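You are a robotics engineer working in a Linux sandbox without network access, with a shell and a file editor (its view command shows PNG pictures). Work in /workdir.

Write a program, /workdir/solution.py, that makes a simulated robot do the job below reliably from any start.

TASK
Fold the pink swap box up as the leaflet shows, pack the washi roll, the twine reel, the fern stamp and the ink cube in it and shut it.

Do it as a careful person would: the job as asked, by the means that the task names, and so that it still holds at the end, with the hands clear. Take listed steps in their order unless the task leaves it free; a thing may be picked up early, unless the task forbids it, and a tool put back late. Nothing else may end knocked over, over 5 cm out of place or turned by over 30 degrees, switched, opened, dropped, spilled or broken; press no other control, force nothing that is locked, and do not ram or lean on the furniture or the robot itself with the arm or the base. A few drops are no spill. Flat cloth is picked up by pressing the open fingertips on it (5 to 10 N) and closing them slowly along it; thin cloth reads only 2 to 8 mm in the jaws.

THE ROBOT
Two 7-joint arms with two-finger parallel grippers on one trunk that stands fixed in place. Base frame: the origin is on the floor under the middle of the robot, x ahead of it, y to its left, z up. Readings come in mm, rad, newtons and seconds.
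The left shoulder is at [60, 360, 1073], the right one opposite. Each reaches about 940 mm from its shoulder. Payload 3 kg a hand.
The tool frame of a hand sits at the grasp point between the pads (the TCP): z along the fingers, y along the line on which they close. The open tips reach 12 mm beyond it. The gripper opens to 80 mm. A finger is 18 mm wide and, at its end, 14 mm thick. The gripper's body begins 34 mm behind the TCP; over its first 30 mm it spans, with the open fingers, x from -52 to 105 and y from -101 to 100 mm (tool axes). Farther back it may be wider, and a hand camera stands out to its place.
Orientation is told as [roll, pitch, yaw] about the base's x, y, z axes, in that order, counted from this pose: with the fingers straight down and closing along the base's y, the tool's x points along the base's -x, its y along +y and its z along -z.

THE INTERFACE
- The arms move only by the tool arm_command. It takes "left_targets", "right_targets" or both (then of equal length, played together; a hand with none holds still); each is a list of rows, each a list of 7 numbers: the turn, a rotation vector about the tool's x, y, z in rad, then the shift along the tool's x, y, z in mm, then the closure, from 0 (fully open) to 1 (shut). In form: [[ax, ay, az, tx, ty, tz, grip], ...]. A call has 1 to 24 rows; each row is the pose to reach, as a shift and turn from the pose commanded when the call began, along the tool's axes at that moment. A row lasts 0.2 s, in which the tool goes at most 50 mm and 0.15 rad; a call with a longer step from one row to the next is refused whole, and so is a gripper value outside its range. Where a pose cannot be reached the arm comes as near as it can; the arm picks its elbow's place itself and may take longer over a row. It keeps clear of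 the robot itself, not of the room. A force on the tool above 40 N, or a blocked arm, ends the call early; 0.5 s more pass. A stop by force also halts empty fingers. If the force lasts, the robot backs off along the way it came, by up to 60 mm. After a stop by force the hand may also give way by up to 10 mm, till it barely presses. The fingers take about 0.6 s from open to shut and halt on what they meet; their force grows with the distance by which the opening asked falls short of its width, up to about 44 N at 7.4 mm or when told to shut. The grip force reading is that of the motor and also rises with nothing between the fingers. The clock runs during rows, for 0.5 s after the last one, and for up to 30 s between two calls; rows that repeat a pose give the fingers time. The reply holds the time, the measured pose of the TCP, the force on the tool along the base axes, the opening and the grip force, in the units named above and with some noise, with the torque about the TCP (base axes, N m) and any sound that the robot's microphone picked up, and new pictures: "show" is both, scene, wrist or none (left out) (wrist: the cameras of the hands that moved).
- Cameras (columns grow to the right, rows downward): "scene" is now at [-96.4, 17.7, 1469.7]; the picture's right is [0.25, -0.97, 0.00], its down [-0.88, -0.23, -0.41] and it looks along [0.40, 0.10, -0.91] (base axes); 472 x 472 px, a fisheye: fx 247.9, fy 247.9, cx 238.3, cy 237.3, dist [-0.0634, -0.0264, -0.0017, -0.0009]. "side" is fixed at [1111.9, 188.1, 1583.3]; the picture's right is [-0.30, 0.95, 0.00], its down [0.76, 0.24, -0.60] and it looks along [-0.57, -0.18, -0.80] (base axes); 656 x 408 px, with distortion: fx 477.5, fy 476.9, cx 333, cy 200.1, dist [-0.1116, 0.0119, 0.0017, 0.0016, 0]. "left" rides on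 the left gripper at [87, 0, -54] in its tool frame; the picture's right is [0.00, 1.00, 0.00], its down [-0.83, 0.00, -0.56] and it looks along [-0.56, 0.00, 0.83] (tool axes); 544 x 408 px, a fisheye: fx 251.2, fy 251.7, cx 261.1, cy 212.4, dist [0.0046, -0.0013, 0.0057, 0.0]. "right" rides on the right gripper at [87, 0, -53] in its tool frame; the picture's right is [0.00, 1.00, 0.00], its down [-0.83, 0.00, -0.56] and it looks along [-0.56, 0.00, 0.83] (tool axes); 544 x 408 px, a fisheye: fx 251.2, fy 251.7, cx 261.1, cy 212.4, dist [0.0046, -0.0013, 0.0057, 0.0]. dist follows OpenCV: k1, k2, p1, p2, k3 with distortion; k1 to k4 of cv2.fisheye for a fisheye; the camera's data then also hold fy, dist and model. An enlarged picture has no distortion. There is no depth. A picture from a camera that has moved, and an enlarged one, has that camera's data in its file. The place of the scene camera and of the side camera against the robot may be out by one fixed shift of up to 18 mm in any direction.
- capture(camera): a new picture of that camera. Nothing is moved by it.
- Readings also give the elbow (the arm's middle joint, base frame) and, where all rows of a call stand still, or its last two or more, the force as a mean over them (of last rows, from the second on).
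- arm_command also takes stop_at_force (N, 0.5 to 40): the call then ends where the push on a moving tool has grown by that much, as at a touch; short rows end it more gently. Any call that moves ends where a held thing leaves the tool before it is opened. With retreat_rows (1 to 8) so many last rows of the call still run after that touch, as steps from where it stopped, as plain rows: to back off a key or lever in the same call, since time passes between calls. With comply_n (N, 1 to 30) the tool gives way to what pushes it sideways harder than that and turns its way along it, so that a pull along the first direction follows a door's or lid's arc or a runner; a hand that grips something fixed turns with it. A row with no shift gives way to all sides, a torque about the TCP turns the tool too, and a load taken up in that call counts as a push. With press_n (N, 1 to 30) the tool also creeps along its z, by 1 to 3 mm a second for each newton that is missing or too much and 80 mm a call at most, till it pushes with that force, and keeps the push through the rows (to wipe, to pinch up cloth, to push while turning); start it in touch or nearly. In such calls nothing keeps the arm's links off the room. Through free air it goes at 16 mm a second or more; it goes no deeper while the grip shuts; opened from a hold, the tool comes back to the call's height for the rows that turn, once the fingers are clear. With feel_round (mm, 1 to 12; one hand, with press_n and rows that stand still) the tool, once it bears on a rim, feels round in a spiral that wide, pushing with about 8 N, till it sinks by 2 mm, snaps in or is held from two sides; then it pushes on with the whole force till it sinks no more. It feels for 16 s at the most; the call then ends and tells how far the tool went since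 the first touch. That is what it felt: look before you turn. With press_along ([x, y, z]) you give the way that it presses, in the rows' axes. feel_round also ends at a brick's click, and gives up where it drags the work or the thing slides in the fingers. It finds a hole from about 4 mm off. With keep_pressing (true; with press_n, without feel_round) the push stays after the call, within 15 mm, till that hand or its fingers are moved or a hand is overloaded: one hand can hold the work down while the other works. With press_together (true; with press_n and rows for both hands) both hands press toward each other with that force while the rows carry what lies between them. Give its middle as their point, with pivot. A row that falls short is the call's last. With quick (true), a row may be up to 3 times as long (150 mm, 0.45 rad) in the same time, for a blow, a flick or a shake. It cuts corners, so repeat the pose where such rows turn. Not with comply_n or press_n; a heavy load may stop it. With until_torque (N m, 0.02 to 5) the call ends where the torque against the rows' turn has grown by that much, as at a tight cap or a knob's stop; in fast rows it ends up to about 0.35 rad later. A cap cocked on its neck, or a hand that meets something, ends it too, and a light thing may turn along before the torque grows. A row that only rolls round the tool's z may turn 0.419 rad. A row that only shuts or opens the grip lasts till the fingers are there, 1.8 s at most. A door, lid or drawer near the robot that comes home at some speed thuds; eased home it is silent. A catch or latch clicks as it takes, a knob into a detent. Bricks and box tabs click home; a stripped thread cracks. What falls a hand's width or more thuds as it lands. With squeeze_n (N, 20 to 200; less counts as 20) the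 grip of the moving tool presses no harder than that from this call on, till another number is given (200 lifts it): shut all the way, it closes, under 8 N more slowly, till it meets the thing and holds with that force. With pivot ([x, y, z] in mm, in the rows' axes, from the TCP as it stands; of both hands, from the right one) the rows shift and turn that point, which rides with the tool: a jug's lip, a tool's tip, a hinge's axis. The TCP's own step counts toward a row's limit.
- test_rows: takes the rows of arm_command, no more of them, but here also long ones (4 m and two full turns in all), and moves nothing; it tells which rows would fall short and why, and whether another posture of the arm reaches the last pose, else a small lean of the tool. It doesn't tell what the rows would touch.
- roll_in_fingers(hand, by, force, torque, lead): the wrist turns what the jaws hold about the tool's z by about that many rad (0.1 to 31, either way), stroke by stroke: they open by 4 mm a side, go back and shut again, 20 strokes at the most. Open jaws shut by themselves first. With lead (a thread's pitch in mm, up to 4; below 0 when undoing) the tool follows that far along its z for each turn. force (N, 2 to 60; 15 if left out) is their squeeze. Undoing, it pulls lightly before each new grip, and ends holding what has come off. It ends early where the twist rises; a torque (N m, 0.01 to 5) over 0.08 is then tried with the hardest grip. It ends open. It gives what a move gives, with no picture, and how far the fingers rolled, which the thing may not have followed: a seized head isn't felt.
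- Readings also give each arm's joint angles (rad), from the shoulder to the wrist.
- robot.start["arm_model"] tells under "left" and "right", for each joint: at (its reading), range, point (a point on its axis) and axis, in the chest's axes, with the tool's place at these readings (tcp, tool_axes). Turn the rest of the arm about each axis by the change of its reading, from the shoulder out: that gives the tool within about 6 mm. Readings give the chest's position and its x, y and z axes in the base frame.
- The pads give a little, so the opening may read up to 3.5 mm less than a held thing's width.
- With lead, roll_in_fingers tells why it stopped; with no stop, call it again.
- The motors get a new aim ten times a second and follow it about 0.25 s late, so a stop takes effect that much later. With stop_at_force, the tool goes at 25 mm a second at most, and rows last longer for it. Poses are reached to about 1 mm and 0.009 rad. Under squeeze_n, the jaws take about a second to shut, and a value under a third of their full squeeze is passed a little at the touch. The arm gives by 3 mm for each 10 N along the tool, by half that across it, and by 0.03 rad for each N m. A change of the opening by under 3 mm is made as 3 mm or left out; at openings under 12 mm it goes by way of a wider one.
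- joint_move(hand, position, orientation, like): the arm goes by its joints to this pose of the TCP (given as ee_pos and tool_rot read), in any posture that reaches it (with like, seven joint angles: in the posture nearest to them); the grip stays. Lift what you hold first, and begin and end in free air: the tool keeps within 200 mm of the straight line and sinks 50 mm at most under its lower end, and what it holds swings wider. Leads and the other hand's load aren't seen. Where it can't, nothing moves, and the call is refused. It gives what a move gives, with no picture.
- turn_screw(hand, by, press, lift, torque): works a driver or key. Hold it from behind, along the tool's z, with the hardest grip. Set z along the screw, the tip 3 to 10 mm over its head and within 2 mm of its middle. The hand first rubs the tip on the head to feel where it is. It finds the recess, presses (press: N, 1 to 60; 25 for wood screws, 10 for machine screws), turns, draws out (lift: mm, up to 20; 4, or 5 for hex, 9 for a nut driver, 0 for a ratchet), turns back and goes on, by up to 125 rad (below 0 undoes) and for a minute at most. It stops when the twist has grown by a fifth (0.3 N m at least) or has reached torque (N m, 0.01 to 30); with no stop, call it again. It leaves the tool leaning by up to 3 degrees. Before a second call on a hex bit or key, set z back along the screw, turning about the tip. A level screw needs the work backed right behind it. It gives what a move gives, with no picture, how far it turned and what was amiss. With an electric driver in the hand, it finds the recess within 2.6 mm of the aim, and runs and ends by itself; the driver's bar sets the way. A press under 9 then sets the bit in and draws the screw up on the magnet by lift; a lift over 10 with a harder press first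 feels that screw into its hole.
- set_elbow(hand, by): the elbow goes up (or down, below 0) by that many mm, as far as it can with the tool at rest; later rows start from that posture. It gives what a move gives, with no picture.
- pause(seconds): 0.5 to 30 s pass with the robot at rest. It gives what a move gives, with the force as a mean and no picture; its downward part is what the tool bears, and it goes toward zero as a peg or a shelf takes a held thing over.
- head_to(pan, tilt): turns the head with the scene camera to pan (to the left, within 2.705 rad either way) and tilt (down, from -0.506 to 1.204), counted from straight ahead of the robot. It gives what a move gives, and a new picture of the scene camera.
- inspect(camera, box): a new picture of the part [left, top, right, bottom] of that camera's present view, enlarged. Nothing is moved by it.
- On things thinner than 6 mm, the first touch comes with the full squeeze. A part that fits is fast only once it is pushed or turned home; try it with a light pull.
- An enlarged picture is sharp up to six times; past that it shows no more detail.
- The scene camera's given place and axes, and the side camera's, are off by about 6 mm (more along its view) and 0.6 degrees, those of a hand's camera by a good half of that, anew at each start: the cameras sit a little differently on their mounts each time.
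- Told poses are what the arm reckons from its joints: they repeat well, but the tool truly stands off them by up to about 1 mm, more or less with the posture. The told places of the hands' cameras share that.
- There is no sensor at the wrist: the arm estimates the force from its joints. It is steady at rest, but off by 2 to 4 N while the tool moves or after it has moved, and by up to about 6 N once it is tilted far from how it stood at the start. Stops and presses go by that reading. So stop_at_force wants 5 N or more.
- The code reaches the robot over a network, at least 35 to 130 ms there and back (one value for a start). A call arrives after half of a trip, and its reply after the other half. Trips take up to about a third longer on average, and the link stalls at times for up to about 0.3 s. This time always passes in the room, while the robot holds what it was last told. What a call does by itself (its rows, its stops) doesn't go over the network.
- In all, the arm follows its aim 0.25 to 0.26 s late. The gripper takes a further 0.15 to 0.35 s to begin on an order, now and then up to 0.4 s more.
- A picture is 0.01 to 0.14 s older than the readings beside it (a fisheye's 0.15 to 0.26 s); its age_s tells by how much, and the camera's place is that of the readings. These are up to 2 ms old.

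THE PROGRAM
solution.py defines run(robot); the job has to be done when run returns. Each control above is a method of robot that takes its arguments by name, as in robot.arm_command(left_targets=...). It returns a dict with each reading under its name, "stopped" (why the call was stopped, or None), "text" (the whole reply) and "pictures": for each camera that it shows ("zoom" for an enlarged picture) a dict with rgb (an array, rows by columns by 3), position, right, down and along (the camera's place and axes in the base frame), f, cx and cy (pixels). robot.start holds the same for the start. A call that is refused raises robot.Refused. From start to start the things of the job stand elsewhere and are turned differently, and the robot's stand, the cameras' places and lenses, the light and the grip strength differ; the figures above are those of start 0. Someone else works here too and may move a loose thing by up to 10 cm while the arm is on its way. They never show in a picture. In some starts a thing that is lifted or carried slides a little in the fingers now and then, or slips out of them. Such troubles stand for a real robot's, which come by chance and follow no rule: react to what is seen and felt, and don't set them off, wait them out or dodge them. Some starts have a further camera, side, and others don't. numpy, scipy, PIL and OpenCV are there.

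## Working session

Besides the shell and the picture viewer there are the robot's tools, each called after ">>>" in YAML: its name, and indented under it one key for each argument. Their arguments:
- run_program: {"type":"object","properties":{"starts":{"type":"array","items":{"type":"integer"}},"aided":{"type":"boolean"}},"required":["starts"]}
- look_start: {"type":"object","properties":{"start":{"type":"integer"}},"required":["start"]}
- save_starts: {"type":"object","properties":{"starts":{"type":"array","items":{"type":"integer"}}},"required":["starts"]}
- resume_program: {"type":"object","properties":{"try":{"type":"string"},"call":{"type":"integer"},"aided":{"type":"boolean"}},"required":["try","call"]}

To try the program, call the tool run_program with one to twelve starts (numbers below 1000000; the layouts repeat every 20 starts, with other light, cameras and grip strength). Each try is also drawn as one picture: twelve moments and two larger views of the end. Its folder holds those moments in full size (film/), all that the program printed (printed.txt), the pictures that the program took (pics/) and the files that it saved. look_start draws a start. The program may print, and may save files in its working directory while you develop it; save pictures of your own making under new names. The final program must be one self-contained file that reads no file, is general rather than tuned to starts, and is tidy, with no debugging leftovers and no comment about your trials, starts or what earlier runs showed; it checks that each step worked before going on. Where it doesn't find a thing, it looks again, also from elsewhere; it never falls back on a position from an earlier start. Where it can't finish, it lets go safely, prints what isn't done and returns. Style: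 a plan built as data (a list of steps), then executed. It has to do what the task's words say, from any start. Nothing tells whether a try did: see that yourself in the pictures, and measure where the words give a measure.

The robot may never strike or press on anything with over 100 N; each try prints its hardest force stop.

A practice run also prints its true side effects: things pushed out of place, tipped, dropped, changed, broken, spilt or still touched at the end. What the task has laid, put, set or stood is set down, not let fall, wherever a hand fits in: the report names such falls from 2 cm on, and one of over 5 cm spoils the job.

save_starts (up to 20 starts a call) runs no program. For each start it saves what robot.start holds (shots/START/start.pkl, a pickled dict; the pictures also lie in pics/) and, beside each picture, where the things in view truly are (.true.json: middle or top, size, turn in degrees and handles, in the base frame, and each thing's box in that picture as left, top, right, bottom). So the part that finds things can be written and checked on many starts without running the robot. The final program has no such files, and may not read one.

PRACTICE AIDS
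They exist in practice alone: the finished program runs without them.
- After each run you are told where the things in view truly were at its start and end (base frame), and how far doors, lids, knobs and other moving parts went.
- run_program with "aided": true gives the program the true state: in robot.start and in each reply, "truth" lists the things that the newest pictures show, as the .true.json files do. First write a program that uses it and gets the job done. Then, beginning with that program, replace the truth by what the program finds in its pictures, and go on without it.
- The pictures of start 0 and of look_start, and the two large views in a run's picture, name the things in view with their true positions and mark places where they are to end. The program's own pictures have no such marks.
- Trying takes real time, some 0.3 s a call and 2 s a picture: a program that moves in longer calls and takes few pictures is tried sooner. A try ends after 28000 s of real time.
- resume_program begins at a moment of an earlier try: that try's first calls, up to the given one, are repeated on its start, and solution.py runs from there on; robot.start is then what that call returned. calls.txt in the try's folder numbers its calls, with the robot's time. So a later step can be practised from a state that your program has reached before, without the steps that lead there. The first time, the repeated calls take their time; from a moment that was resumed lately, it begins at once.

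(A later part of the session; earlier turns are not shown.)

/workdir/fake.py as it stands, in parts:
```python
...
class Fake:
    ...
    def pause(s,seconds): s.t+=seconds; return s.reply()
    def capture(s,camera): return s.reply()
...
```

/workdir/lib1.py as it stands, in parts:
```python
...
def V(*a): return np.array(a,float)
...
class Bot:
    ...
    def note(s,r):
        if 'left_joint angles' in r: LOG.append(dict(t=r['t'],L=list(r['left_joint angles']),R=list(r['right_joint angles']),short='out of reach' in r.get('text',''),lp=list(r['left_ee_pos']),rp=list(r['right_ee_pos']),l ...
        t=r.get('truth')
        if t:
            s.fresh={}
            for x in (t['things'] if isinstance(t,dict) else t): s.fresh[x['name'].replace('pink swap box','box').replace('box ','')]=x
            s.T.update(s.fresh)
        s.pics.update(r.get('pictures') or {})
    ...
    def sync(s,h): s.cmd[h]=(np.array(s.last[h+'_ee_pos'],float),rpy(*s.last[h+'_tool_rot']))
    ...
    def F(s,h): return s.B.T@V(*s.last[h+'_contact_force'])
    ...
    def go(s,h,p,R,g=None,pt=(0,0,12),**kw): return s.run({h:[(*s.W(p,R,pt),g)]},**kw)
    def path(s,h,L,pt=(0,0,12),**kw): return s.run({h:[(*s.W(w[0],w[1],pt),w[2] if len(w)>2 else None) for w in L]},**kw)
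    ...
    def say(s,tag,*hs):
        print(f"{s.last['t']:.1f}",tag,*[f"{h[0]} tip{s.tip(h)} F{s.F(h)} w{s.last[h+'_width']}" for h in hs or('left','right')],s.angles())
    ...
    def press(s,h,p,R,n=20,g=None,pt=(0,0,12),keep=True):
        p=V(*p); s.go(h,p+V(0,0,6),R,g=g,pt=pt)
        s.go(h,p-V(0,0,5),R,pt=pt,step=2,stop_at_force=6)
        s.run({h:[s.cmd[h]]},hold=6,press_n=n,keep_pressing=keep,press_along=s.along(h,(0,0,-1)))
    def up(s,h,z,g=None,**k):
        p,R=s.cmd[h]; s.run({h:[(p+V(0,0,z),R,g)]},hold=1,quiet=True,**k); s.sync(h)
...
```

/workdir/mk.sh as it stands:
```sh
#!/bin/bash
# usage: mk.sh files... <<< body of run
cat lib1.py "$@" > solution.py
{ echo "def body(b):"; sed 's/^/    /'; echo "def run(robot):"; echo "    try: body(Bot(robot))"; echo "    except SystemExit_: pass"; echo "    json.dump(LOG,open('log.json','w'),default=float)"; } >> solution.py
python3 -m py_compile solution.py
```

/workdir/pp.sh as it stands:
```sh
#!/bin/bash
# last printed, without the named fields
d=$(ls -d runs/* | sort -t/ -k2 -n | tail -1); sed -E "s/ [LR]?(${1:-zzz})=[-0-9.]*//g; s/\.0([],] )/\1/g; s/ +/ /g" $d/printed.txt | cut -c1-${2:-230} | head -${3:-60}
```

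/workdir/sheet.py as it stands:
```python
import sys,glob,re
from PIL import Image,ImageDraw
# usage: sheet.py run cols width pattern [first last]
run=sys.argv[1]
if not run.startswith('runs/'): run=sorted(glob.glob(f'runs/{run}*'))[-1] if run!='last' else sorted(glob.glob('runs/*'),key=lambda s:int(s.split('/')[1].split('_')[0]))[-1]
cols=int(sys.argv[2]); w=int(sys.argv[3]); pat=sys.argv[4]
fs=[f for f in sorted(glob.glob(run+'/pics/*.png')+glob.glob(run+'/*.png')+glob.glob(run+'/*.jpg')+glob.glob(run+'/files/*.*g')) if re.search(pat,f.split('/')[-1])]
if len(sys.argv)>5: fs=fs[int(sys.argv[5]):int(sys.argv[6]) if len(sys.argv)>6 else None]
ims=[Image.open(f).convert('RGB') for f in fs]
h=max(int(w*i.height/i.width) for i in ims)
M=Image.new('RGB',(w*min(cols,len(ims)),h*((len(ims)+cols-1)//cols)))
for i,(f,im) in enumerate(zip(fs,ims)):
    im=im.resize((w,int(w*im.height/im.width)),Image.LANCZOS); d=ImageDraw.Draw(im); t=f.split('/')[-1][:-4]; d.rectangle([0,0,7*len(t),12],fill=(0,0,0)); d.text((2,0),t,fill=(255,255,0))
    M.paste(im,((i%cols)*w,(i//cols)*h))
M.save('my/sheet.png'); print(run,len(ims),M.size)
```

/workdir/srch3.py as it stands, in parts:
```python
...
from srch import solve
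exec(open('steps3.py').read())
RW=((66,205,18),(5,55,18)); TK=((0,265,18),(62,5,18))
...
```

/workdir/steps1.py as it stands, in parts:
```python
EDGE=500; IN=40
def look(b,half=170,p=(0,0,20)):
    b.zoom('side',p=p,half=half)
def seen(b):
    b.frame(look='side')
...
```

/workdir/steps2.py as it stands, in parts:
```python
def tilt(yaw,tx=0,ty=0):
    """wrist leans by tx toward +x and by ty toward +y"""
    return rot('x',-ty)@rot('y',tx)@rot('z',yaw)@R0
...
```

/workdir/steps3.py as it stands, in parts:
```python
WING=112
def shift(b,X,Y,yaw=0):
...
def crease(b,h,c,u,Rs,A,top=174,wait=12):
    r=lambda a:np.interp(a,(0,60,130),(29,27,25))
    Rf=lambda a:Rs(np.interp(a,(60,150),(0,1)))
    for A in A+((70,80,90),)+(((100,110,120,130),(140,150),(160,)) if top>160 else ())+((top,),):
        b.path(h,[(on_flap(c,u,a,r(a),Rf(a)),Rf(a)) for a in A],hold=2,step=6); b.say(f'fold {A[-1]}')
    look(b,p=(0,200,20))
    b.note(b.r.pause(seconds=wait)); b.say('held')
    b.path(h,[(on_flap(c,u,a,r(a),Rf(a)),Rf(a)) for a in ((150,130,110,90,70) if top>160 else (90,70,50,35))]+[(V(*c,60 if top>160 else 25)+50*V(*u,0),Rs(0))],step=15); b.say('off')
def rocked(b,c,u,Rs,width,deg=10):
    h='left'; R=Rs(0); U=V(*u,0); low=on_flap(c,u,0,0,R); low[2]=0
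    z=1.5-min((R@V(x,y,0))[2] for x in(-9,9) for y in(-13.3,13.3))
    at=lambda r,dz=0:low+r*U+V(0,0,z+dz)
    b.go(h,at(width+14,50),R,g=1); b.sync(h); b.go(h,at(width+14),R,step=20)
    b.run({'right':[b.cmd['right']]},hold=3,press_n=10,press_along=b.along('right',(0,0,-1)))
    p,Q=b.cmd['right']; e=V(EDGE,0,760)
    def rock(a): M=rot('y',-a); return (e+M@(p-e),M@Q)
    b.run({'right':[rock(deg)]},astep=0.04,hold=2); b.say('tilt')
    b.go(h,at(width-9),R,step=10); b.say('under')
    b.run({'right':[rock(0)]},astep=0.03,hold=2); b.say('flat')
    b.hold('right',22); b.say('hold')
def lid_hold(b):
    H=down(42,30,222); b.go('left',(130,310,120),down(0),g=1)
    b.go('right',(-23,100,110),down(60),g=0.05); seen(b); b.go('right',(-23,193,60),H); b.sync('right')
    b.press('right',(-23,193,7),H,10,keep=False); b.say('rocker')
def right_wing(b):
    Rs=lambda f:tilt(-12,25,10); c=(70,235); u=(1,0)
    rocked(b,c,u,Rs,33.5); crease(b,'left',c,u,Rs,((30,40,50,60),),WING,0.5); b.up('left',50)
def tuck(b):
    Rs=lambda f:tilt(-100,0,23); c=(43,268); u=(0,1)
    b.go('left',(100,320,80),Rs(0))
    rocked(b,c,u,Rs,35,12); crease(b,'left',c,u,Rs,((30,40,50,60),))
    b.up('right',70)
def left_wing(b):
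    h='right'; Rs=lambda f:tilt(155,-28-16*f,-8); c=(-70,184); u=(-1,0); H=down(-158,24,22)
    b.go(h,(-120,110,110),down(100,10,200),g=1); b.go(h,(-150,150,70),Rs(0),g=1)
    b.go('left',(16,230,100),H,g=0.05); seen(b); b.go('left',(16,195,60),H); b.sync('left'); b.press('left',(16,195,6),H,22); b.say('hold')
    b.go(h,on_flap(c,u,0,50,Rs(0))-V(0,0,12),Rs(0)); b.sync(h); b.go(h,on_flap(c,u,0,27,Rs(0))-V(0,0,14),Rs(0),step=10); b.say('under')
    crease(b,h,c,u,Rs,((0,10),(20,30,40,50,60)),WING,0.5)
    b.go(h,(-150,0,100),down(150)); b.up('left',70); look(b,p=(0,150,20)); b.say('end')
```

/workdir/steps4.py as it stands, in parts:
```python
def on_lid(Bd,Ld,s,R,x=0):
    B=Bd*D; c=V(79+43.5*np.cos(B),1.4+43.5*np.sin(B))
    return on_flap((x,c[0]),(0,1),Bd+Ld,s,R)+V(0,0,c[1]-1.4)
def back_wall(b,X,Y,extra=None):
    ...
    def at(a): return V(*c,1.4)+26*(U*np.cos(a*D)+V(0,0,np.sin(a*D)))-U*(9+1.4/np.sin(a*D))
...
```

```bash
cd /workdir && ./pp.sh 'side|backear' 200 200 | sed -n '8,75p'; python3 sheet.py last 3 640 'zoom' -6
```

```text
346.7 fold 112 l tip[ 72.9 236.5 21. ] F[ 6.2 2.3 -3.2] w0.0 r tip[-25.2 194.7 7.1] F[-8.2 -5.6 21.2] w75.6 Rlidwing=101.3 | box [539, 62, 762] 0.0 tilt 0
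346.7 held l tip[ 72.9 236.5 21. ] F[ 6.2 2.3 -3.2] w0.0 r tip[-25.2 194.7 7.1] F[-8.2 -5.6 21.2] w75.6 Rlidwing=101.6 | box [539, 62, 762] 0.0 tilt 0
349.6 off l tip[120.1 234.6 25.2] F[ 0.8 0.5 -0.6] w0.0 r tip[-25.1 194.7 7.2] F[-7.5 -5.2 20.6] w75.6 Rlidwing=53.4 | box [539, 62, 762] 0.0 tilt 0
359.8 tilt l tip[ 43.6 324.4 6.3] F[-0. 0.2 -0.6] w0.0 r tip[-26.3 194.6 10.6] F[0.6 0.3 8.3] w76.0 Rlidwing=53.4 | box [539, 62, 769] 0.0 tilt 11
 OFF left 4.9
360.9 under l tip[ 45.7 305.8 7.3] F[ 4.2 7.7 -0.8] w0.0 r tip[-27.1 192.8 10.3] F[-2.2 -3.4 9.8] w76.0 lidflap=0.7 Rlidwing=53.3 | box [529, 57, 767] -2.0 tilt 11
363.3 flat l tip[ 44.5 303.5 5.7] F[ 3.9 3.2 -3.1] w0.0 r tip[-25.4 193.8 7.8] F[-3.7 -2.7 7.2] w76.0 lidflap=25.4 Rlidwing=53.3 | box [530, 57, 762] -2.0 tilt 1
365.7 hold l tip[ 44.7 302.6 6. ] F[ 3.9 2.7 -3.2] w0.0 r tip[-25.6 194. 7.1] F[-8.1 -9.2 22.6] w76.0 lidflap=29.4 Rlidwing=53.3 | box [530, 57, 762] -2.0 tilt 0
367.4 fold 60 l tip[ 43.8 292.6 18.5] F[ 1.5 2.1 -1.8] w0.0 r tip[-25.6 194. 7.1] F[-7.9 -9. 22.5] w76.0 lidflap=56.2 Rlidwing=53.3 | box [530, 57, 762] -2.0 tilt 0
369.0 fold 90 l tip[ 43.7 280.1 23.8] F[ 2. 3. -0.9] w0.0 r tip[-25.3 194.1 7.1] F[-7.5 -8.3 22.3] w76.0 lidflap=82.8 Rlidwing=53.3 | box [530, 57, 762] -2.0 tilt 0
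370.8 fold 130 l tip[ 43.7 262.1 19.7] F[-0.1 1.5 3.4] w0.0 r tip[-25.3 194.1 7.1] F[-7.1 -8. 22.2] w76.0 lidflap=125.5 Rlidwing=53.3 | box [530, 57, 762] -2.0 tilt 0
372.1 fold 150 l tip[ 43.8 254.3 13.3] F[0.3 3.7 0.3] w0.0 r tip[-25.3 194.1 7.1] F[-7.2 -8.1 22.4] w76.0 lidflap=147.2 Rlidwing=53.3 | box [530, 57, 762] -2.0 tilt 0
373.7 fold 160 l tip[ 43.7 242.5 14.3] F[0.5 3.7 0.6] w0.0 r tip[-25.2 194.2 7.1] F[-7.1 -8. 22.1] w76.0 lidflap=156.0 Rlidwing=53.3 | box [530, 57, 762] -2.0 tilt 0
 OFF left 7.7
375.1 fold 174 l tip[ 44.4 241. 13.4] F[-1.5 13.7 7.3] w0.0 r tip[-24.4 193.7 7. ] F[-6.1 -7.5 21.8] w76.0 lidflap=158.0 Rlidwing=53.3 | box [530, 57, 762] -2.0 tilt 0
375.1 held l tip[ 44.4 241. 13.4] F[-1.5 13.7 7.3] w0.0 r tip[-24.4 193.7 7. ] F[-6.1 -7.5 21.8] w76.0 lidflap=158.2 Rlidwing=53.3 | box [529, 57, 762] -2.0 tilt 0
390.3 off l tip[ 43.3 317.1 60.3] F[ 0.4 0.4 -1.8] w0.0 r tip[-24.1 193.8 7.1] F[-5.3 -7.4 21.3] w76.0 lidflap=94.8 Rlidwing=53.3 | box [530, 57, 762] -2.0 tilt 0
403.9 hold l tip[ 16.3 195.1 6.2] F[-5.8 0.5 19.9] w76.0 r tip[-144.7 149.7 69.7] F[-1.8 -0.8 -0.1] w0.0 lidflap=94.8 Rlidwing=53.3 | box [530, 57, 762] -2.0 tilt 0
406.5 under l tip[ 16.9 194.9 6.5] F[-5.4 0.4 22. ] w76.0 r tip[-108.2 184.5 -22.9] F[-5.1 -1.5 0.3] w0.0 Llidwing=-1.2 lidflap=94.8 Rlidwing=53.3 | box [530, 57, 762] -2.0 tilt 0
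408.2 fold 10 l tip[ 17.2 194.8 6.5] F[-4.7 0.2 21.9] w76.0 r tip[-108.5 183.4 -4.6] F[-3.3 -1.8 -4.2] w0.0 Llidwing=20.2 lidflap=94.8 Rlidwing=53.3 | box [531, 56, 762] -2.0 tilt 0
410.2 fold 60 l tip[ 17.8 194.9 6.5] F[-3.9 0.5 21.2] w76.0 r tip[-96. 184.3 14.8] F[-5.6 -1.8 -3.5] w0.0 Llidwing=56.4 lidflap=94.8 Rlidwing=53.3 | box [531, 57, 762] -2.0 tilt 0
411.8 fold 90 l tip[ 18.4 195.2 6.3] F[-3.2 0.8 23. ] w76.0 r tip[-83.9 184.6 18.5] F[-8.2 -1.2 -1.1] w0.0 Llidwing=80.1 lidflap=94.8 Rlidwing=53.3 | box [531, 57, 762] -2.0 tilt 0
413.1 fold 112 l tip[ 18.5 195.2 6.3] F[-3. 0.8 23. ] w76.0 r tip[-73.3 184.4 18.2] F[-6.6 -1.2 0.9] w0.0 Llidwing=102.5 lidflap=94.8 Rlidwing=53.3 | box [531, 57, 762] -2.0 tilt 0
413.1 held l tip[ 18.5 195.2 6.3] F[-3. 0.8 23. ] w76.0 r tip[-73.3 184.4 18.2] F[-6.6 -1.2 0.9] w0.0 Llidwing=102.9 lidflap=94.8 Rlidwing=53.3 | box [531, 57, 762] -2.0 tilt 0
416.0 off l tip[ 18.5 195.2 6.3] F[-3. 0.8 23. ] w76.0 r tip[-119.5 183.8 25.2] F[ 0.7 0.6 -0.4] w0.0 Llidwing=54.1 lidflap=94.8 Rlidwing=53.3 | box [531, 57, 762] -2.0 tilt 0
418.9 end l tip[ 15.9 194.9 67.8] F[ 0.3 -0.2 -1.1] w76.0 r tip[-149.3 0.5 98.9] F[-0.3 -1.4 -1.5] w0.0 Llidwing=54.1 lidflap=94.8 Rlidwing=53.3 | box [531, 57, 762] -2.0 tilt 0
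428.4 shifted r tip[ 0.3 -76.2 23.8] F[-2.8 -0.1 -0.9] w9.4 lidflap=94.8 | box [590, 60, 762] 0.0 tilt 0
429.8 tipped r tip[ 0.8 -78.5 23.9] F[-1.8 -0.1 -1. ] w9.4 Llidwing=54.1 lidflap=94.8 | box [591, 59, 768] 0.0 tilt 5
432.9 under l tip[ 0.2 268.9 6.4] F[-0.5 3.5 -1.4] w0.0 r tip[ 0.5 -79.9 23.6] F[-0.6 -2.1 -0.8] w9.4 Llidwing=54.1 lidflap=94.8 Rlidwing=53.3 | box [590, 57, 767] 0.0 tilt 4
434.2 flat l tip[ 0.6 269. 6.7] F[-0.2 3.7 -1.4] w0.0 r tip[ 0.9 -77.3 23.9] F[-1. -4.6 -1.1] w9.4 Llidwing=54.1 lid=3.9 lidflap=94.8 Rlidwing=53.3 | box [591, 58, 762] 0.0 tilt 0
436.4 raise 20 l tip[ 0.1 254. 55.3] F[ 0.3 1.1 -3. ] w0.0 r tip[ 0.4 -76.5 23.6] F[-1.1 -1.7 -0.2] w9.4 Llidwing=54.1 lid=12.0 lidflap=94.8 Rlidwing=53.3 | box [590, 59, 762] 0.0 tilt 0
439.2 raise 50 l tip[ -0.1 198.3 126.4] F[-0.7 0.6 -0.9] w0.0 r tip[ 0.4 -76.5 23.7] F[-1.5 -1.6 -0.9] w9.4 Llidwing=54.1 lid=13.9 lidflap=94.8 Rlidwing=53.3 | box [590, 59, 763] 0.0 tilt 1
441.9 raise 80 l tip[ -0.1 116.9 166.3] F[ 1.1 1.4 -1.3] w0.0 r tip[ 0.5 -76.6 23.5] F[-2. -1.3 -0.9] w9.4 Llidwing=54.1 lid=11.9 lidflap=94.8 Rlidwing=53.3 | box [591, 59, 763] 0.0 tilt 1
443.7 raise 91 l tip[ -0.1 84.5 169.1] F[ 0.3 1.8 -1.3] w0.0 r tip[ 0.4 -76.6 23.5] F[-1.9 -0.8 -1.3] w9.4 Llidwing=54.1 lid=11.1 lidflap=94.8 Rlidwing=53.3 | box [590, 59, 762] 0.0 tilt 1
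453.3 off l tip[ -0.1 310.4 109.8] F[ 0.4 0.4 -0.9] w0.0 r tip[ 0.4 -76.4 23.8] F[-2.3 -0.8 -1.2] w9.4 lidflap=94.8 | box [591, 59, 762] 0.0 tilt 0
455.9 end l tip[ 0. 310.2 109.6] F[ 0. 0.9 -1.3] w0.0 r tip[ 0.4 -76.1 73.3] F[-0.7 1. -3.3] w32.4 lidflap=94.8 | box [591, 59, 761] 0.0 tilt 0
466.1 hold l tip[ 48.3 311.7 109.5] F[-0. 0.8 -1.7] w79.9 r tip[ 0.2 -69.3 50.4] F[-2.9 0.1 14.5] w56.5 lidflap=94.8 Rlidwing=53.3 | box [591, 59, 762] 0.0 tilt 0
472.6 shut (90, 0, 130) l tip[ 58.5 86.4 169.6] F[ 1.1 0.8 -0.7] w79.9 r tip[ 0.3 -69.5 50.4] F[-2.5 -0.2 14.5] w56.5 Llidwing=54.1 lid=7.0 lidflap=94.8 Rlidwing=53.3 | box [591, 59, 762] 0.0 tilt 0
475.2 shut (90, 38, 112) l tip[ 58.3 17.2 129.1] F[ 0.4 2.4 -0.9] w79.9 r tip[ 0.4 -69.5 50.4] F[-2.6 -0.4 14.4] w56.5 lid=37.5 lidflap=94.8 Rlidwing=53.3 | box [591, 59, 762] 0.0 tilt 0
477.1 cup l tip[ 55.1 -5.5 114. ] F[ 2.2 1.6 -1. ] w79.9 r tip[ 0.4 -69.4 50.4] F[-3.4 -0.5 14.2] w56.5 lid=42.3 lidflap=94.8 Rlidwing=53.3 | box [591, 59, 762] 0.0 tilt 0
483.9 let go l tip[ 55.3 -5.7 114. ] F[ 1.5 0.3 -1.8] w79.9 r tip[-98.8 -10. 105.6] F[-1.5 0.9 -0.1] w0.0 backwall=90.5 Llidwing=55.8 lid=36.8 lidflap=94.8 Rlidwing=53.6 | box [591, 46, 761] -3.0 tilt
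485.9 squeeze 68 l tip[ 50.1 -3.8 115.2] F[ 0.5 -0.5 -1.6] w68.0 r tip[-87.2 -10.5 105.4] F[-2.1 1. -0.6] w0.0 backwall=56.5 Llidwing=54.2 lid=21.6 lidflap=94.8 Rlidwing=53.4 | box [565, -59, 761] -24
487.9 squeeze 52 l tip[ 43.2 -1.5 117.5] F[ 1.3 -0.7 -1.9] w52.2 r tip[-76. -10. 105.5] F[-1.8 -0. -1.4] w0.0 backwall=57.3 Llidwing=54.1 lid=22.6 lidflap=94.8 Rlidwing=53.4 | box [567, -57, 761] -26.
489.7 in 41 l tip[ 43.6 -8.3 109.6] F[ 2.5 2.6 -0.6] w52.2 r tip[-75.6 -16.3 95.9] F[-2.4 -0. 2.6] w0.0 backwall=51.8 Llidwing=52.9 lid=34.1 lidflap=94.8 Rlidwing=53.4 | box [568, -58, 761] -28.0 tilt
491.5 in 35 l tip[ 42.7 -14.6 100.3] F[ 4.2 1.2 -0.5] w51.8 r tip[-76.2 -21.2 86.8] F[-2.4 -0.1 2.1] w0.0 backwall=39.2 Llidwing=52.9 lid=53.5 lidflap=94.8 Rlidwing=53.4 | box [562, -60, 762] -32.0 ti
493.6 in 24 l tip[ 42.6 -23.3 80.1] F[ 1.7 -1.7 -0.9] w52.2 r tip[-75.7 -28.4 66.1] F[-0.9 -0.5 3.4] w0.0 backwall=31.4 Llidwing=55.3 lid=85.9 lidflap=94.8 Rlidwing=53.4 | box [547, -61, 785] -42.0 ti
495.6 release l tip[ 51.4 -25.4 77.3] F[ 1.6 0.1 -2. ] w72.4 r tip[-98.7 -27.9 66.1] F[ 0.8 -2.2 1.7] w0.0 backwall=32.7 Llidwing=54.8 lid=76.3 lidflap=94.8 Rlidwing=53.4 | box [543, -63, 775] -42.0 t
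499.0 flat l tip[ 54.4 -18.9 89.9] F[ 0. -1.5 -1.3] w72.4 r tip[-129.7 -129.8 109.6] F[0.8 0.6 0.2] w0.0 backwall=52.9 Llidwing=54.2 lid=46.0 lidflap=94.8 Rlidwing=53.4 | box [541, -65, 761] -42.0 til
501.2 down 16 l tip[ 42.1 -25.1 76.1] F[ 0.3 -0.3 -0.5] w72.4 backwall=57.0 Llidwing=54.2 lid=48.7 Rlidwing=53.4 | box [539, -69, 761] -40.0 tilt 0
502.9 down 10 l tip[ 41.8 -27.4 64.9] F[ 0.3 0.1 -0.8] w72.4 backwall=59.6 Llidwing=54.2 lid=50.9 lidflap=94.8 Rlidwing=53.4 | box [538, -69, 761] -40.0 tilt 0
504.7 down 4 l tip[ 41.6 -28.7 53.7] F[0.8 0. 0.3] w72.4 backwall=62.3 Llidwing=54.2 lid=53.2 lidflap=94.8 Rlidwing=53.4 | box [538, -71, 761] -39.0 tilt 0
506.1 down 0 l tip[ 41.6 -29.9 46.1] F[ 1.8 0.2 -1.3] w72.4 backwall=64.6 Llidwing=54.1 lid=55.7 lidflap=94.8 | box [537, -71, 761] -39.0 tilt 0
507.2 down -2 l tip[ 41.8 -29.4 42.7] F[ 1.4 -1. -0.3] w72.4 backwall=65.5 Llidwing=54.1 lid=56.7 lidflap=94.8 | box [537, -72, 761] -39.0 tilt 0
508.2 up 4 l tip[ 41.9 -28.9 46.1] F[ 0.2 -0.6 -0.8] w72.4 backwall=64.8 Llidwing=54.1 lid=53.2 lidflap=94.8 | box [535, -73, 761] -38.0 tilt 0
509.3 up 6 l tip[ 41.8 -29.4 52.4] F[ 2.2 -0.1 -0.4] w72.4 backwall=62.9 Llidwing=54.1 lid=51.9 lidflap=94.8 Rlidwing=53.4 | box [533, -74, 761] -38.0 tilt 0
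510.3 up 20 l tip[ 42.2 -29.1 72.6] F[ 0.5 -0.7 -1.2] w72.4 backwall=59.6 Llidwing=54.1 lid=50.0 lidflap=94.8 Rlidwing=53.4 | box [532, -75, 761] -37.0 tilt 0
511.4 up 40 l tip[ 41.6 -29.4 112.3] F[ 0.9 -0.9 -0.2] w72.4 backwall=56.4 Llidwing=54.1 lid=48.0 lidflap=94.8 Rlidwing=53.4 | box [532, -75, 761] -37.0 tilt 0
511.4 later l tip[ 41.6 -29.4 112.3] F[ 0.9 -0.9 -0.2] w72.4 backwall=56.4 Llidwing=54.1 lid=48.0 lidflap=94.8 Rlidwing=53.4 | box [532, -75, 761] -37.0 tilt 0
runs/042_start0 6 (1920, 802)
```

View /workdir/my/sheet.png

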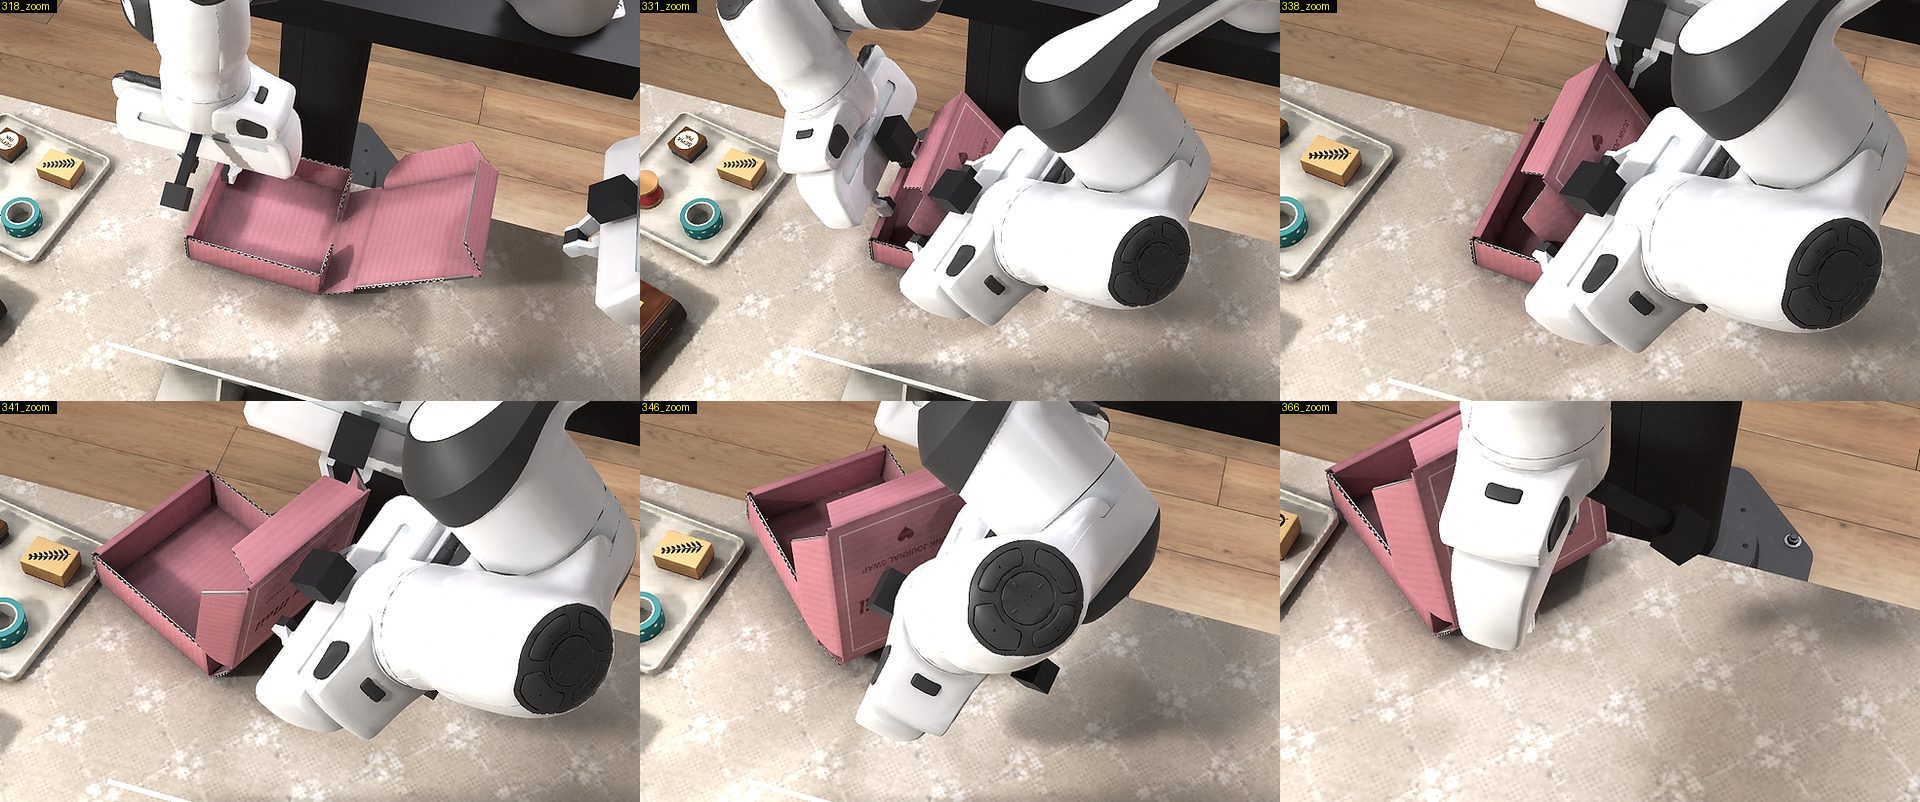

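```bash
cd /workdir && python3 - <<'E'
s=open('steps3.py').read()
s=s.replace("WING=112","WING=150").replace("(((100,110,120,130),(140,150),(160,)) if top>160 else ())","(((100,110,120,130),(140,150),(160,)) if top>160 else ((100,110,120,130),) if top>130 else ())")
s=s.replace("((150,130,110,90,70) if top>160 else (90,70,50,35))]+[(V(*c,60 if top>160 else 25)","((130,110,90,70,60) if top>130 else (90,70,50,35))]+[(V(*c,50 if top>130 else 25)")
s=s.replace("b.go(h,at(width-9),R,step=10)","b.go(h,at(width-5),R,step=10)")
open('steps3.py','w').write(s)
E
cat >> steps4.py <<'E'
def shut4(b):
    h='right'; H=tilt(90,0,-30); Wk=tilt(-90,0,40); pt=(8,0,12); l='left'
    b.go(h,(0,-110,90),H,g=0.3); seen(b); b.go(h,(0,-77,60),H,pt=pt); b.sync(h)
    b.press(h,(0,-77,46),H,15,pt=pt); b.say('hold')
    b.go(l,on_lid(30,0,150,Wk),Wk); b.sync(l); b.go(l,on_lid(30,0,130,Wk),Wk)
    Rf=lambda a:tilt(-90,0,np.interp(a,(30,80),(40,15)))
    for A in (((40,0),(50,0),(60,0),(70,0),(80,0),(90,0)),((90,10),(90,20),(90,30)),((90,38),(90,44))):
        b.path(l,[(on_lid(*a,130,Rf(a[1])),Rf(a[1])) for a in A],step=12,hold=2); b.say(f'shut {A[-1]}')
    b.path(h,[((0,-77,50),H),((0,-100,50),H),((0,-100,22),H),((0,-96.5,22),H)],pt=pt,step=20); b.say('stop')
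    for A in ((47,),(50,),(53,),(56,),(60,65,70),(75,78),(81,84),(87,90),(92,)):
        b.path(l,[(on_lid(90,a,130,Rf(a)),Rf(a)) for a in A],step=4,hold=2); b.note(b.r.capture(camera='side')); b.say(f'shut {A[-1]}',l)
        if b.F(l)[2]>15: break
    look(b,150,(0,0,40)); b.sync(l)
    for z in (4,6,20,40): b.up(l,z); b.note(b.r.capture(camera='side')); b.say(f'up {z}',l)
    b.go(h,(0,-150,80),H)
    b.r.pause(seconds=20); b.note(b.r.capture(camera='side')); b.say('later',l); look(b,150,(0,0,40))
E
./mk.sh steps1.py steps2.py steps3.py steps4.py <<'E'
b.mute=('inner','front','ear','top','side'); seen(b); lid_hold(b); right_wing(b); tuck(b); left_wing(b); back_wall(b,EDGE+90,60); b.mute=('inner','front','ear','top'); shut4(b)
E
```

```text
(no output)
```

>>> resume_program:
  try: "runs/033_start0"
  call: 188
  aided: true

```text
start 0: the program ran to its end; ended at 481 s after 96 calls; force stops 1, the hardest at 45 N; side effects: swap box roll is still touched; swap box lid is still touched; picture: runs/043_start0/film.png
truly, at the start (base frame, mm): pink swap box middle [646.0, 144.0, 761.0], turned -1.0 degrees; washi roll middle [679.0, -223.0, 774.0], turned -100.0 degrees; pink swap box inside top [646.0, 146.0, 763.0], turned -1.0 degrees; twine reel middle [665.0, -301.0, 779.0], turned -100.0 degrees; fern stamp middle [601.0, -209.0, 775.0], turned -96.0 degrees; ink cube middle [587.0, -287.0, 774.0], turned -105.0 degrees; pink swap box back wall middle [647.0, 245.0, 761.0], turned to -0.0 degrees (shut 90.0, open 0.0); box leaflet middle [855.0, 217.0, 883.0], turned -89.0 degrees; pink swap box right side middle [742.0, 143.0, 761.0], turned to 0.0 degrees (shut 90.0, open 0.0); pink swap box left side middle [551.0, 145.0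, 761.0], turned to 0.0 degrees (shut 90.0, open 0.0); pink swap box right back ear middle [743.0, 243.0, 761.0], turned to 0.0 degrees (shut 90.0, open 0.0); pink swap box left back ear middle [552.0, 245.0, 761.0], turned to 0.0 degrees (shut 90.0, open 0.0); pink swap box front wall middle [645.0, 43.0, 761.0], turned to -0.0 degrees (shut 90.0, open 0.0); pink swap box lid middle [648.0, 340.0, 761.0], turned to 0.0 degrees (shut 90.0, open 0.0); pink swap box wall top middle [645.0, 19.0, 761.0], turned to 0.0 degrees (shut 90.0, open 0.0); pink swap box right lid wing middle [734.0, 342.0, 761.0], turned to 0.0 degrees (shut 90.0, open 0.0)
truly, at the end (base frame, mm): pink swap box middle [592.0, 40.0, 765.0], turned 0.0 degrees; washi roll middle [679.0, -223.0, 774.0], turned -100.0 degrees; pink swap box inside top [592.0, 41.0, 767.0], turned 0.0 degrees; twine reel middle [665.0, -301.0, 779.0], turned -100.0 degrees; fern stamp middle [601.0, -209.0, 775.0], turned -96.0 degrees; ink cube middle [587.0, -287.0, 774.0], turned -105.0 degrees; pink swap box wall top middle [592.0, -38.0, 805.0], turned to 79.7 degrees (shut 90.0, open 0.0); pink swap box inner wall middle [592.0, -34.0, 785.0], turned to 99.2 degrees (shut 90.0, open 0.0); pink swap box front wall middle [592.0, -41.0, 783.0], turned to 89.5 degrees (shut 90.0, open 0.0); pink swap box lid middle [592.0, 70.0, 869.0], turned to 35.7 degrees (shut 90.0, open 0.0); pink swap box lid flap middle [592.0, 13.0, 914.0], turned to 101.5 degrees (shut 90.0, open 0.0); pink swap box right front ear middle [639.0, -37.0, 784.0], turned to 89.5 degrees (shut 90.0, open 0.0); pink swap box left front ear middle [544.0, -37.0, 784.0], turned to 89.6 degrees (shut 90.0, open 0.0); pink swap box left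 lid wing middle [518.0, 56.0, 861.0], turned to 76.1 degrees (shut 90.0, open 0.0); pink swap box right lid wing middle [666.0, 56.0, 862.0], turned to 75.3 degrees (shut 90.0, open 0.0); pink swap box right side middle [666.0, 38.0, 787.0], turned to 88.7 degrees (shut 90.0, open 0.0)
truly, parts that move: pink swap box back wall turns from 90 (shut) to 0 (open) degrees: -0 at the start, -0.2 to -0 on the way, -0 at the end; pink swap box right side turns from 90 (shut) to 0 (open) degrees: 0 at the start, 0 to 88.7 on the way, 88.7 at the end; pink swap box left side turns from 90 (shut) to 0 (open) degrees: 0 at the start, 0 to 88.7 on the way, 88.7 at the end; pink swap box right back ear turns from 90 (shut) to 0 (open) degrees: 0 at the start, 0 to 87.7 on the way, 87.7 at the end; pink swap box left back ear turns from 90 (shut) to 0 (open) degrees: 0 at the start, 0 to 92 on the way, 92 at the end; pink swap box front wall turns from 90 (shut) to 0 (open) degrees: -0 at the start, -0 to 90.6 on the way, 89.5 at the end; pink swap box lid turns from 90 (shut) to 0 (open) degrees: 0 at the start, -0.3 to 43.5 on the way, 35.7 at the end; pink swap box wall top turns from 90 (shut) to 0 (open) degrees: 0 at the start, 0 to 80.3 on the way, 79.7 at the end
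.4] w9.4 Llidwing=76.2 lidflap=101.5 | box [590.0, 58.0, 768.0] 0.0 tilt 5
438.5 flat l tip[  0.4 269.    7. ] F[ 0.8  2.6 -0.6] w0.0 r tip[  0.3 -76.8  24.6] F[-3.9 -4.2 -0.7] w9.4 Llidwing=76.2 lid=4.2 lidflap=101.5 | box [591.0, 59.0, 762.0] 0.0 tilt 0
440.7 raise 20 l tip[  0.4 254.4  54.9] F[ 0.4  1.4 -1.4] w0.0 r tip[  0.4 -76.4  24.6] F[-3.9 -2.7 -1. ] w9.4 Llidwing=76.2 lid=11.8 lidflap=101.5 | box [591.0, 59.0, 762.0] 0.0 tilt 0
443.4 raise 50 l tip[  0.7 198.5 126.9] F[ 0.4  1.3 -1.9] w0.0 r tip[  0.4 -76.6  24.8] F[-3.3 -1.5 -0.9] w9.4 Llidwing=76.2 lid=13.3 lidflap=101.5 Rlidwing=75.3 | box [591.0, 59.0, 764.0] 0.0 tilt 1
446.2 raise 80 l tip[  0.9 117.2 165.8] F[ 1.2  1.7 -2.8] w0.0 r tip[  0.3 -76.8  24.6] F[-3.2 -1.5 -0.9] w9.4 Llidwing=76.2 lid=11.9 lidflap=101.5 Rlidwing=75.3 | box [591.0, 59.0, 763.0] 0.0 tilt 1
448.0 raise 91 l tip[  1.2  84.5 169.1] F[ 0.7  0.8 -0.9] w0.0 r tip[  0.3 -76.7  24.5] F[-3.  -1.8 -0.8] w9.4 Llidwing=76.2 lid=11.1 lidflap=101.5 Rlidwing=75.3 | box [591.0, 59.0, 763.0] 0.0 tilt 1
457.6 off l tip[ -0.2 310.6 110.5] F[ 0.2  0.5 -1.4] w0.0 r tip[  0.3 -76.6  24.7] F[-2.1 -1.3 -1.6] w9.4 lidflap=101.5 | box [591.0, 59.0, 762.0] 0.0 tilt 0
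460.1 end l tip[  0.1 310.2 110.2] F[-0.3  0.6 -1.4] w0.0 r tip[ -0.2 -76.6  74.5] F[-2.7 -0.6 -2.9] w32.4 lidflap=101.5 | box [591.0, 59.0, 761.0] 0.0 tilt 0
468.9 hold l tip[ -3.8 311.3 110.4] F[ 0.3  1.  -1.5] w0.0 r tip[  0.5 -69.4  50.3] F[-3.5 -0.3 15. ] w54.7 Lside=88.7 lidflap=101.5 Rside=88.7 | box [591.0, 59.0, 761.0] 0.0 tilt 0
475.2 shut (90, 0) l tip[  0.3  85.9 169.2] F[-0.   2.2 -1.7] w0.0 r tip[  0.7 -69.5  50.3] F[-3.5  0.3 15. ] w54.7 Llidwing=76.2 lid=7.0 lidflap=101.5 Rlidwing=75.3 Rside=88.7 | box [591.0, 59.0, 762.0] 0.0 tilt 0
477.4 shut (90, 30) l tip[  0.1  20.8 153.1] F[ 1.1  2.4 -1.1] w0.0 r tip[  0.9 -69.8  50.3] F[-3.1 -0.1 14.8] w54.7 Llidwing=76.2 lid=29.5 lidflap=101.5 Rlidwing=75.3 Rside=88.7 | box [591.0, 59.0, 762.0] 0.0 tilt 0
479.1 shut (90, 44) l tip[  0.4  -4.  135.5] F[ 0.8  1.6 -1.3] w0.0 r tip[  1.  -69.8  50.3] F[-2.9 -0.1 14.7] w54.7 Llidwing=76.1 lid=43.5 lidflap=101.5 Rlidwing=75.3 Rside=88.7 | box [591.0, 59.0, 762.0] 0.0 tilt 0
480.8 ABORT stopped in row 6 (right hand): the force on the tool passed its limit at 45 N (the readings are from l tip[  0.7  -3.8 135.1] F[ 0.1  2.  -0.5] w0.0 r tip[  1.8 -93.4  49.4] F[-0.3 -0.9  5.1] w54.7 Llidwing=76.1 lid=35.7 lidflap=101.5 Rlidwing=75.3 Rside=88.7 | box [592.0, 40.0, 765.0] 0.0 tilt 2
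```

```bash
cd /workdir && tail -16 runs/043_start0/calls.txt; grep -E "fold 150|fold 174|off|under" runs/043_start0/printed.txt | sed -E 's/r tip.*w[0-9.]+ //' | cut -c1-200 | head -12; python3 - <<'E'
s=open('steps4.py').read()
s=s.replace("""def shut4(b):
    h='right'; H=tilt(90,0,-30)""","""def shut4(b):
    h='right'; H=tilt(90,0,-34)""")
s=s.replace("""    b.path(h,[((0,-77,50),H),((0,-100,50),H),((0,-100,22),H),((0,-96.5,22),H)],pt=pt,step=20); b.say('stop')
    for A in ((47,),(50,),(53,),(56,),(60,65,70),(75,78),(81,84),(87,90),(92,)):
""","""    for A in ((47,),(50,),(53,),(56,),(60,64),(68,),(72,75,78),(81,84),(87,90),(92,)):
        if A[0]==72: b.up(h,8); b.go(h,(0,-150,80),H); b.say('let go')
""")
open('steps4.py','w').write(s)
E
./mk.sh steps1.py steps2.py steps3.py steps4.py <<'E'
b.mute=('inner','front','ear','top'); seen(b); shut4(b)
E
```

```text
269 459.0 s arm_command
270 460.1 s arm_command
271 460.2 s inspect
272 463.5 s arm_command
273 463.6 s capture
274 464.5 s arm_command
275 465.3 s arm_command
276 466.9 s arm_command
277 468.9 s arm_command
278 469.9 s arm_command
279 470.6 s arm_command
280 475.2 s arm_command
281 477.4 s arm_command
282 479.1 s arm_command
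283 480.8 s arm_command
284 480.8 s inspect
337.8 under l tip[108.8 234.7   9.6] F[ 3.9 -0.8 -1.2] w0.0  | box [538.0, 61.0, 768.0] 0.0 tilt 9
348.8 fold 150 l tip[ 56.  234.8  18.1] F[6.7 0.1 0.2] w0.0 Rlidwing=139.6 | box [540.0, 62.0, 762.0] 0.0 tilt 0
352.1 off l tip[120.4 234.7  50.8] F[ 1.1 -0.6 -2.6] w0.0 Rlidwing=75.4 | box [541.0, 62.0, 762.0] 0.0 tilt 0
363.1 under l tip[ 44.  309.2   6. ] F[ 1.9  5.9 -1.5] w0.0 lidflap=0.5 Rlidwing=75.4 | box [533.0, 60.0, 768.0] -1.0 tilt 11
374.3 fold 150 l tip[ 43.9 255.   13.1] F[0.7 2.9 0.9] w0.0 lidflap=150.7 Rlidwing=75.4 | box [534.0, 60.0, 762.0] -1.0 tilt 0
377.2 fold 174 l tip[ 43.9 236.3  10.2] F[0.9 5.  1.8] w0.0 lidflap=172.0 Rlidwing=75.4 | box [534.0, 60.0, 762.0] -1.0 tilt 0
392.2 off l tip[ 42.6 318.3  49.2] F[ 0.5 -0.7 -1.5] w0.0 lidflap=161.9 Rlidwing=75.4 | box [534.0, 60.0, 762.0] -1.0 tilt 0
408.3 under l tip[ 17.7 194.4   6.5] F[-5.2  1.4 22.5] w76.0 lidflap=101.5 Rlidwing=75.4 | box [535.0, 59.0, 762.0] -1.0 tilt 0
417.4 fold 150 l tip[ 19.3 194.4   6.4] F[ 0.9  0.1 20.6] w76.0 Llidwing=140.5 lidflap=101.5 Rlidwing=75.4 | box [536.0, 59.0, 762.0] -1.0 tilt 0
420.9 off l tip[ 19.4 194.4   6.4] F[ 0.9 -0.2 20.1] w76.0 Llidwing=76.2 lidflap=101.5 Rlidwing=75.4 | box [536.0, 59.0, 762.0] -1.0 tilt 0
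437.1 under l tip[  0.5 269.1   6.9] F[ 0.3  3.1 -0.1] w0.0 Llidwing=76.2 lidflap=101.5 | box [590.0, 58.0, 768.0] 0.0 tilt 5
457.6 off l tip[ -0.2 310.6 110.5] F[ 0.2  0.5 -1.4] w0.0 lidflap=101.5 | box [591.0, 59.0, 762.0] 0.0 tilt 0
```

>>> resume_program:
  try: "runs/043_start0"
  call: 271
  aided: true

```text
start 0: the program ran to its end; ended at 508 s after 29 calls; force stops 0; side effects: none; picture: runs/044_start0/film.png
truly, at the start (base frame, mm): pink swap box middle [646.0, 144.0, 761.0], turned -1.0 degrees; washi roll middle [679.0, -223.0, 774.0], turned -100.0 degrees; pink swap box inside top [646.0, 146.0, 763.0], turned -1.0 degrees; twine reel middle [665.0, -301.0, 779.0], turned -100.0 degrees; fern stamp middle [601.0, -209.0, 775.0], turned -96.0 degrees; ink cube middle [587.0, -287.0, 774.0], turned -105.0 degrees; pink swap box back wall middle [647.0, 245.0, 761.0], turned to -0.0 degrees (shut 90.0, open 0.0); box leaflet middle [855.0, 217.0, 883.0], turned -89.0 degrees; pink swap box right side middle [742.0, 143.0, 761.0], turned to 0.0 degrees (shut 90.0, open 0.0); pink swap box left side middle [551.0, 145.0, 761.0], turned to 0.0 degrees (shut 90.0, open 0.0); pink swap box right back ear middle [743.0, 243.0, 761.0], turned to 0.0 degrees (shut 90.0, open 0.0); pink swap box left back ear middle [552.0, 245.0, 761.0], turned to 0.0 degrees (shut 90.0, open 0.0); pink swap box front wall middle [645.0, 43.0, 761.0], turned to -0.0 degrees (shut 90.0, open 0.0); pink swap box lid middle [648.0, 340.0, 761.0], turned to 0.0 degrees (shut 90.0, open 0.0); pink swap box wall top middle [645.0, 19.0, 761.0], turned to 0.0 degrees (shut 90.0, open 0.0); pink swap box right lid wing middle [734.0, 342.0, 761.0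], turned to 0.0 degrees (shut 90.0, open 0.0)
truly, at the end (base frame, mm): pink swap box middle [590.0, 45.0, 761.0], turned -1.0 degrees; washi roll middle [679.0, -223.0, 774.0], turned -100.0 degrees; pink swap box inside top [590.0, 46.0, 763.0], turned -1.0 degrees; twine reel middle [665.0, -301.0, 779.0], turned -100.0 degrees; fern stamp middle [601.0, -209.0, 775.0], turned -96.0 degrees; ink cube middle [587.0, -287.0, 774.0], turned -105.0 degrees; pink swap box wall top middle [589.0, -31.0, 805.0], turned to 79.7 degrees (shut 90.0, open 0.0); pink swap box front wall middle [589.0, -35.0, 783.0], turned to 89.4 degrees (shut 90.0, open 0.0); pink swap box inner wall middle [589.0, -28.0, 784.0], turned to 99.2 degrees (shut 90.0, open 0.0); pink swap box right front ear middle [637.0, -32.0, 784.0], turned to 89.8 degrees (shut 90.0, open 0.0); pink swap box left front ear middle [542.0, -30.0, 784.0], turned to 89.8 degrees (shut 90.0, open 0.0); pink swap box right side middle [665.0, 44.0, 783.0], turned to 88.5 degrees (shut 90.0, open 0.0); pink swap box left side middle [516.0, 46.0, 783.0], turned to 88.5 degrees (shut 90.0, open 0.0); pink swap box lid flap middle [593.0, 221.0, 919.0], turned to 102.1 degrees (shut 90.0, open 0.0); cream goods tray middle [633.0, -255.0, 766.0], turned -100.0 degrees; pink swap box right lid wing middle [666.0, 184.0, 862.0], turned to 73.5 degrees (shut 90.0, open 0.0)
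truly, parts that move: pink swap box back wall turns from 90 (shut) to 0 (open) degrees: -0 at the start, -0.2 to -0 on the way, -0 at the end; pink swap box right side turns from 90 (shut) to 0 (open) degrees: 0 at the start, 0 to 88.7 on the way, 88.5 at the end; pink swap box left side turns from 90 (shut) to 0 (open) degrees: 0 at the start, 0 to 88.7 on the way, 88.5 at the end; pink swap box right back ear turns from 90 (shut) to 0 (open) degrees: 0 at the start, 0 to 87.8 on the way, 87.8 at the end; pink swap box left back ear turns from 90 (shut) to 0 (open) degrees: 0 at the start, 0 to 92.1 on the way, 92.1 at the end; pink swap box front wall turns from 90 (shut) to 0 (open) degrees: -0 at the start, -0 to 90.6 on the way, 89.4 at the end; pink swap box lid turns from 90 (shut) to 0 (open) degrees: 0 at the start, -0.3 to 44.4 on the way, 39.4 at the end; pink swap box wall top turns from 90 (shut) to 0 (open) degrees: 0 at the start, 0 to 80.3 on the way, 79.7 at the end
468.8 hold l tip[ -3.5 311.3 110.4] F[ 0.4  0.9 -0.6] w0.0 r tip[  0.9 -69.6  51.1] F[-4.  -0.7 15.3] w56.5 Lside=88.7 lidflap=101.5 Rside=88.7 | box [591.0, 59.0, 761.0] 0.0 tilt 0
475.1 shut (90, 0) l tip[  0.4  86.6 170.1] F[ 0.6  2.1 -1.2] w0.0 r tip[  1.  -69.8  51.3] F[-3.8 -0.6 15.4] w56.5 Llidwing=76.2 lid=7.0 lidflap=101.5 Rlidwing=75.3 Rside=88.7 | box [591.0, 59.0, 762.0] 0.0 tilt 0
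477.3 shut (90, 30) l tip[  0.   21.8 154.5] F[ 1.2  1.4 -0.8] w0.0 r tip[  0.9 -70.3  50.9] F[-2.1 -0.7 15.5] w56.5 Llidwing=76.2 lid=28.5 lidflap=101.5 Rlidwing=75.3 Rside=88.7 | box [591.0, 59.0, 763.0] 0.0 tilt 1
479.1 shut (90, 44) l tip[  0.4  -3.9 137.3] F[ 0.8  1.2 -1.8] w0.0 r tip[  1.  -70.4  50.8] F[-2.4 -0.7 14.8] w56.5 Llidwing=76.2 lid=42.4 lidflap=101.5 Rlidwing=75.3 Rside=88.7 | box [591.0, 59.0, 763.0] 0.0 tilt 1
   OFF left 4.5
480.4 shut 47 l tip[  0.8  -8.1 134.9] F[-2.7  4.6  4.6] w0.0 Llidwing=75.4 lid=44.2 lidflap=101.5 Rlidwing=74.6 Rside=88.5 | box [591.0, 59.0, 764.0] 0.0 tilt 2
   OFF left 10.0
481.9 shut 50 l tip[  1.3 -10.9 135.4] F[-5.1  9.6 16.1] w0.0 Llidwing=74.4 lid=44.4 lidflap=101.5 Rlidwing=73.7 Rside=88.4 | box [592.0, 59.0, 765.0] -1.0 tilt 2
483.0 up 4 l tip[  1.4 -11.7 136. ] F[-1.4  6.2  9.4] w0.0 Llidwing=74.1 lid=44.2 lidflap=101.5 Rlidwing=73.5 Rside=88.4 | box [592.0, 59.0, 765.0] -1.0 tilt 3
484.0 up 6 l tip[  1.6 -13.  137.8] F[ 1.6  2.8 -0.6] w0.0 Llidwing=74.1 lid=43.8 lidflap=101.5 Rlidwing=73.5 Rside=88.5 | box [592.0, 59.0, 767.0] -1.0 tilt 4
485.1 up 20 l tip[  0.8 -13.1 156.9] F[ 0.7  0.4 -2.7] w0.0 Llidwing=74.1 lid=39.4 lidflap=101.5 Rlidwing=73.5 Rside=88.5 | box [592.0, 59.0, 763.0] 0.0 tilt 1
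486.1 up 40 l tip[  0.2 -13.7 197.1] F[-0.2  1.5 -1.6] w0.0 Lside=88.5 lidflap=101.5 Rside=88.5 | box [592.0, 59.0, 762.0] 0.0 tilt 0
   OFF right 7.2
487.4 later l tip[  0.6 -13.4 196.9] F[ 0.3  0.2 -1. ] w0.0 Lside=88.5 lidflap=102.1 Rlidwing=73.5 Rside=88.5 | box [590.0, 45.0, 761.0] -1.0 tilt 0
```

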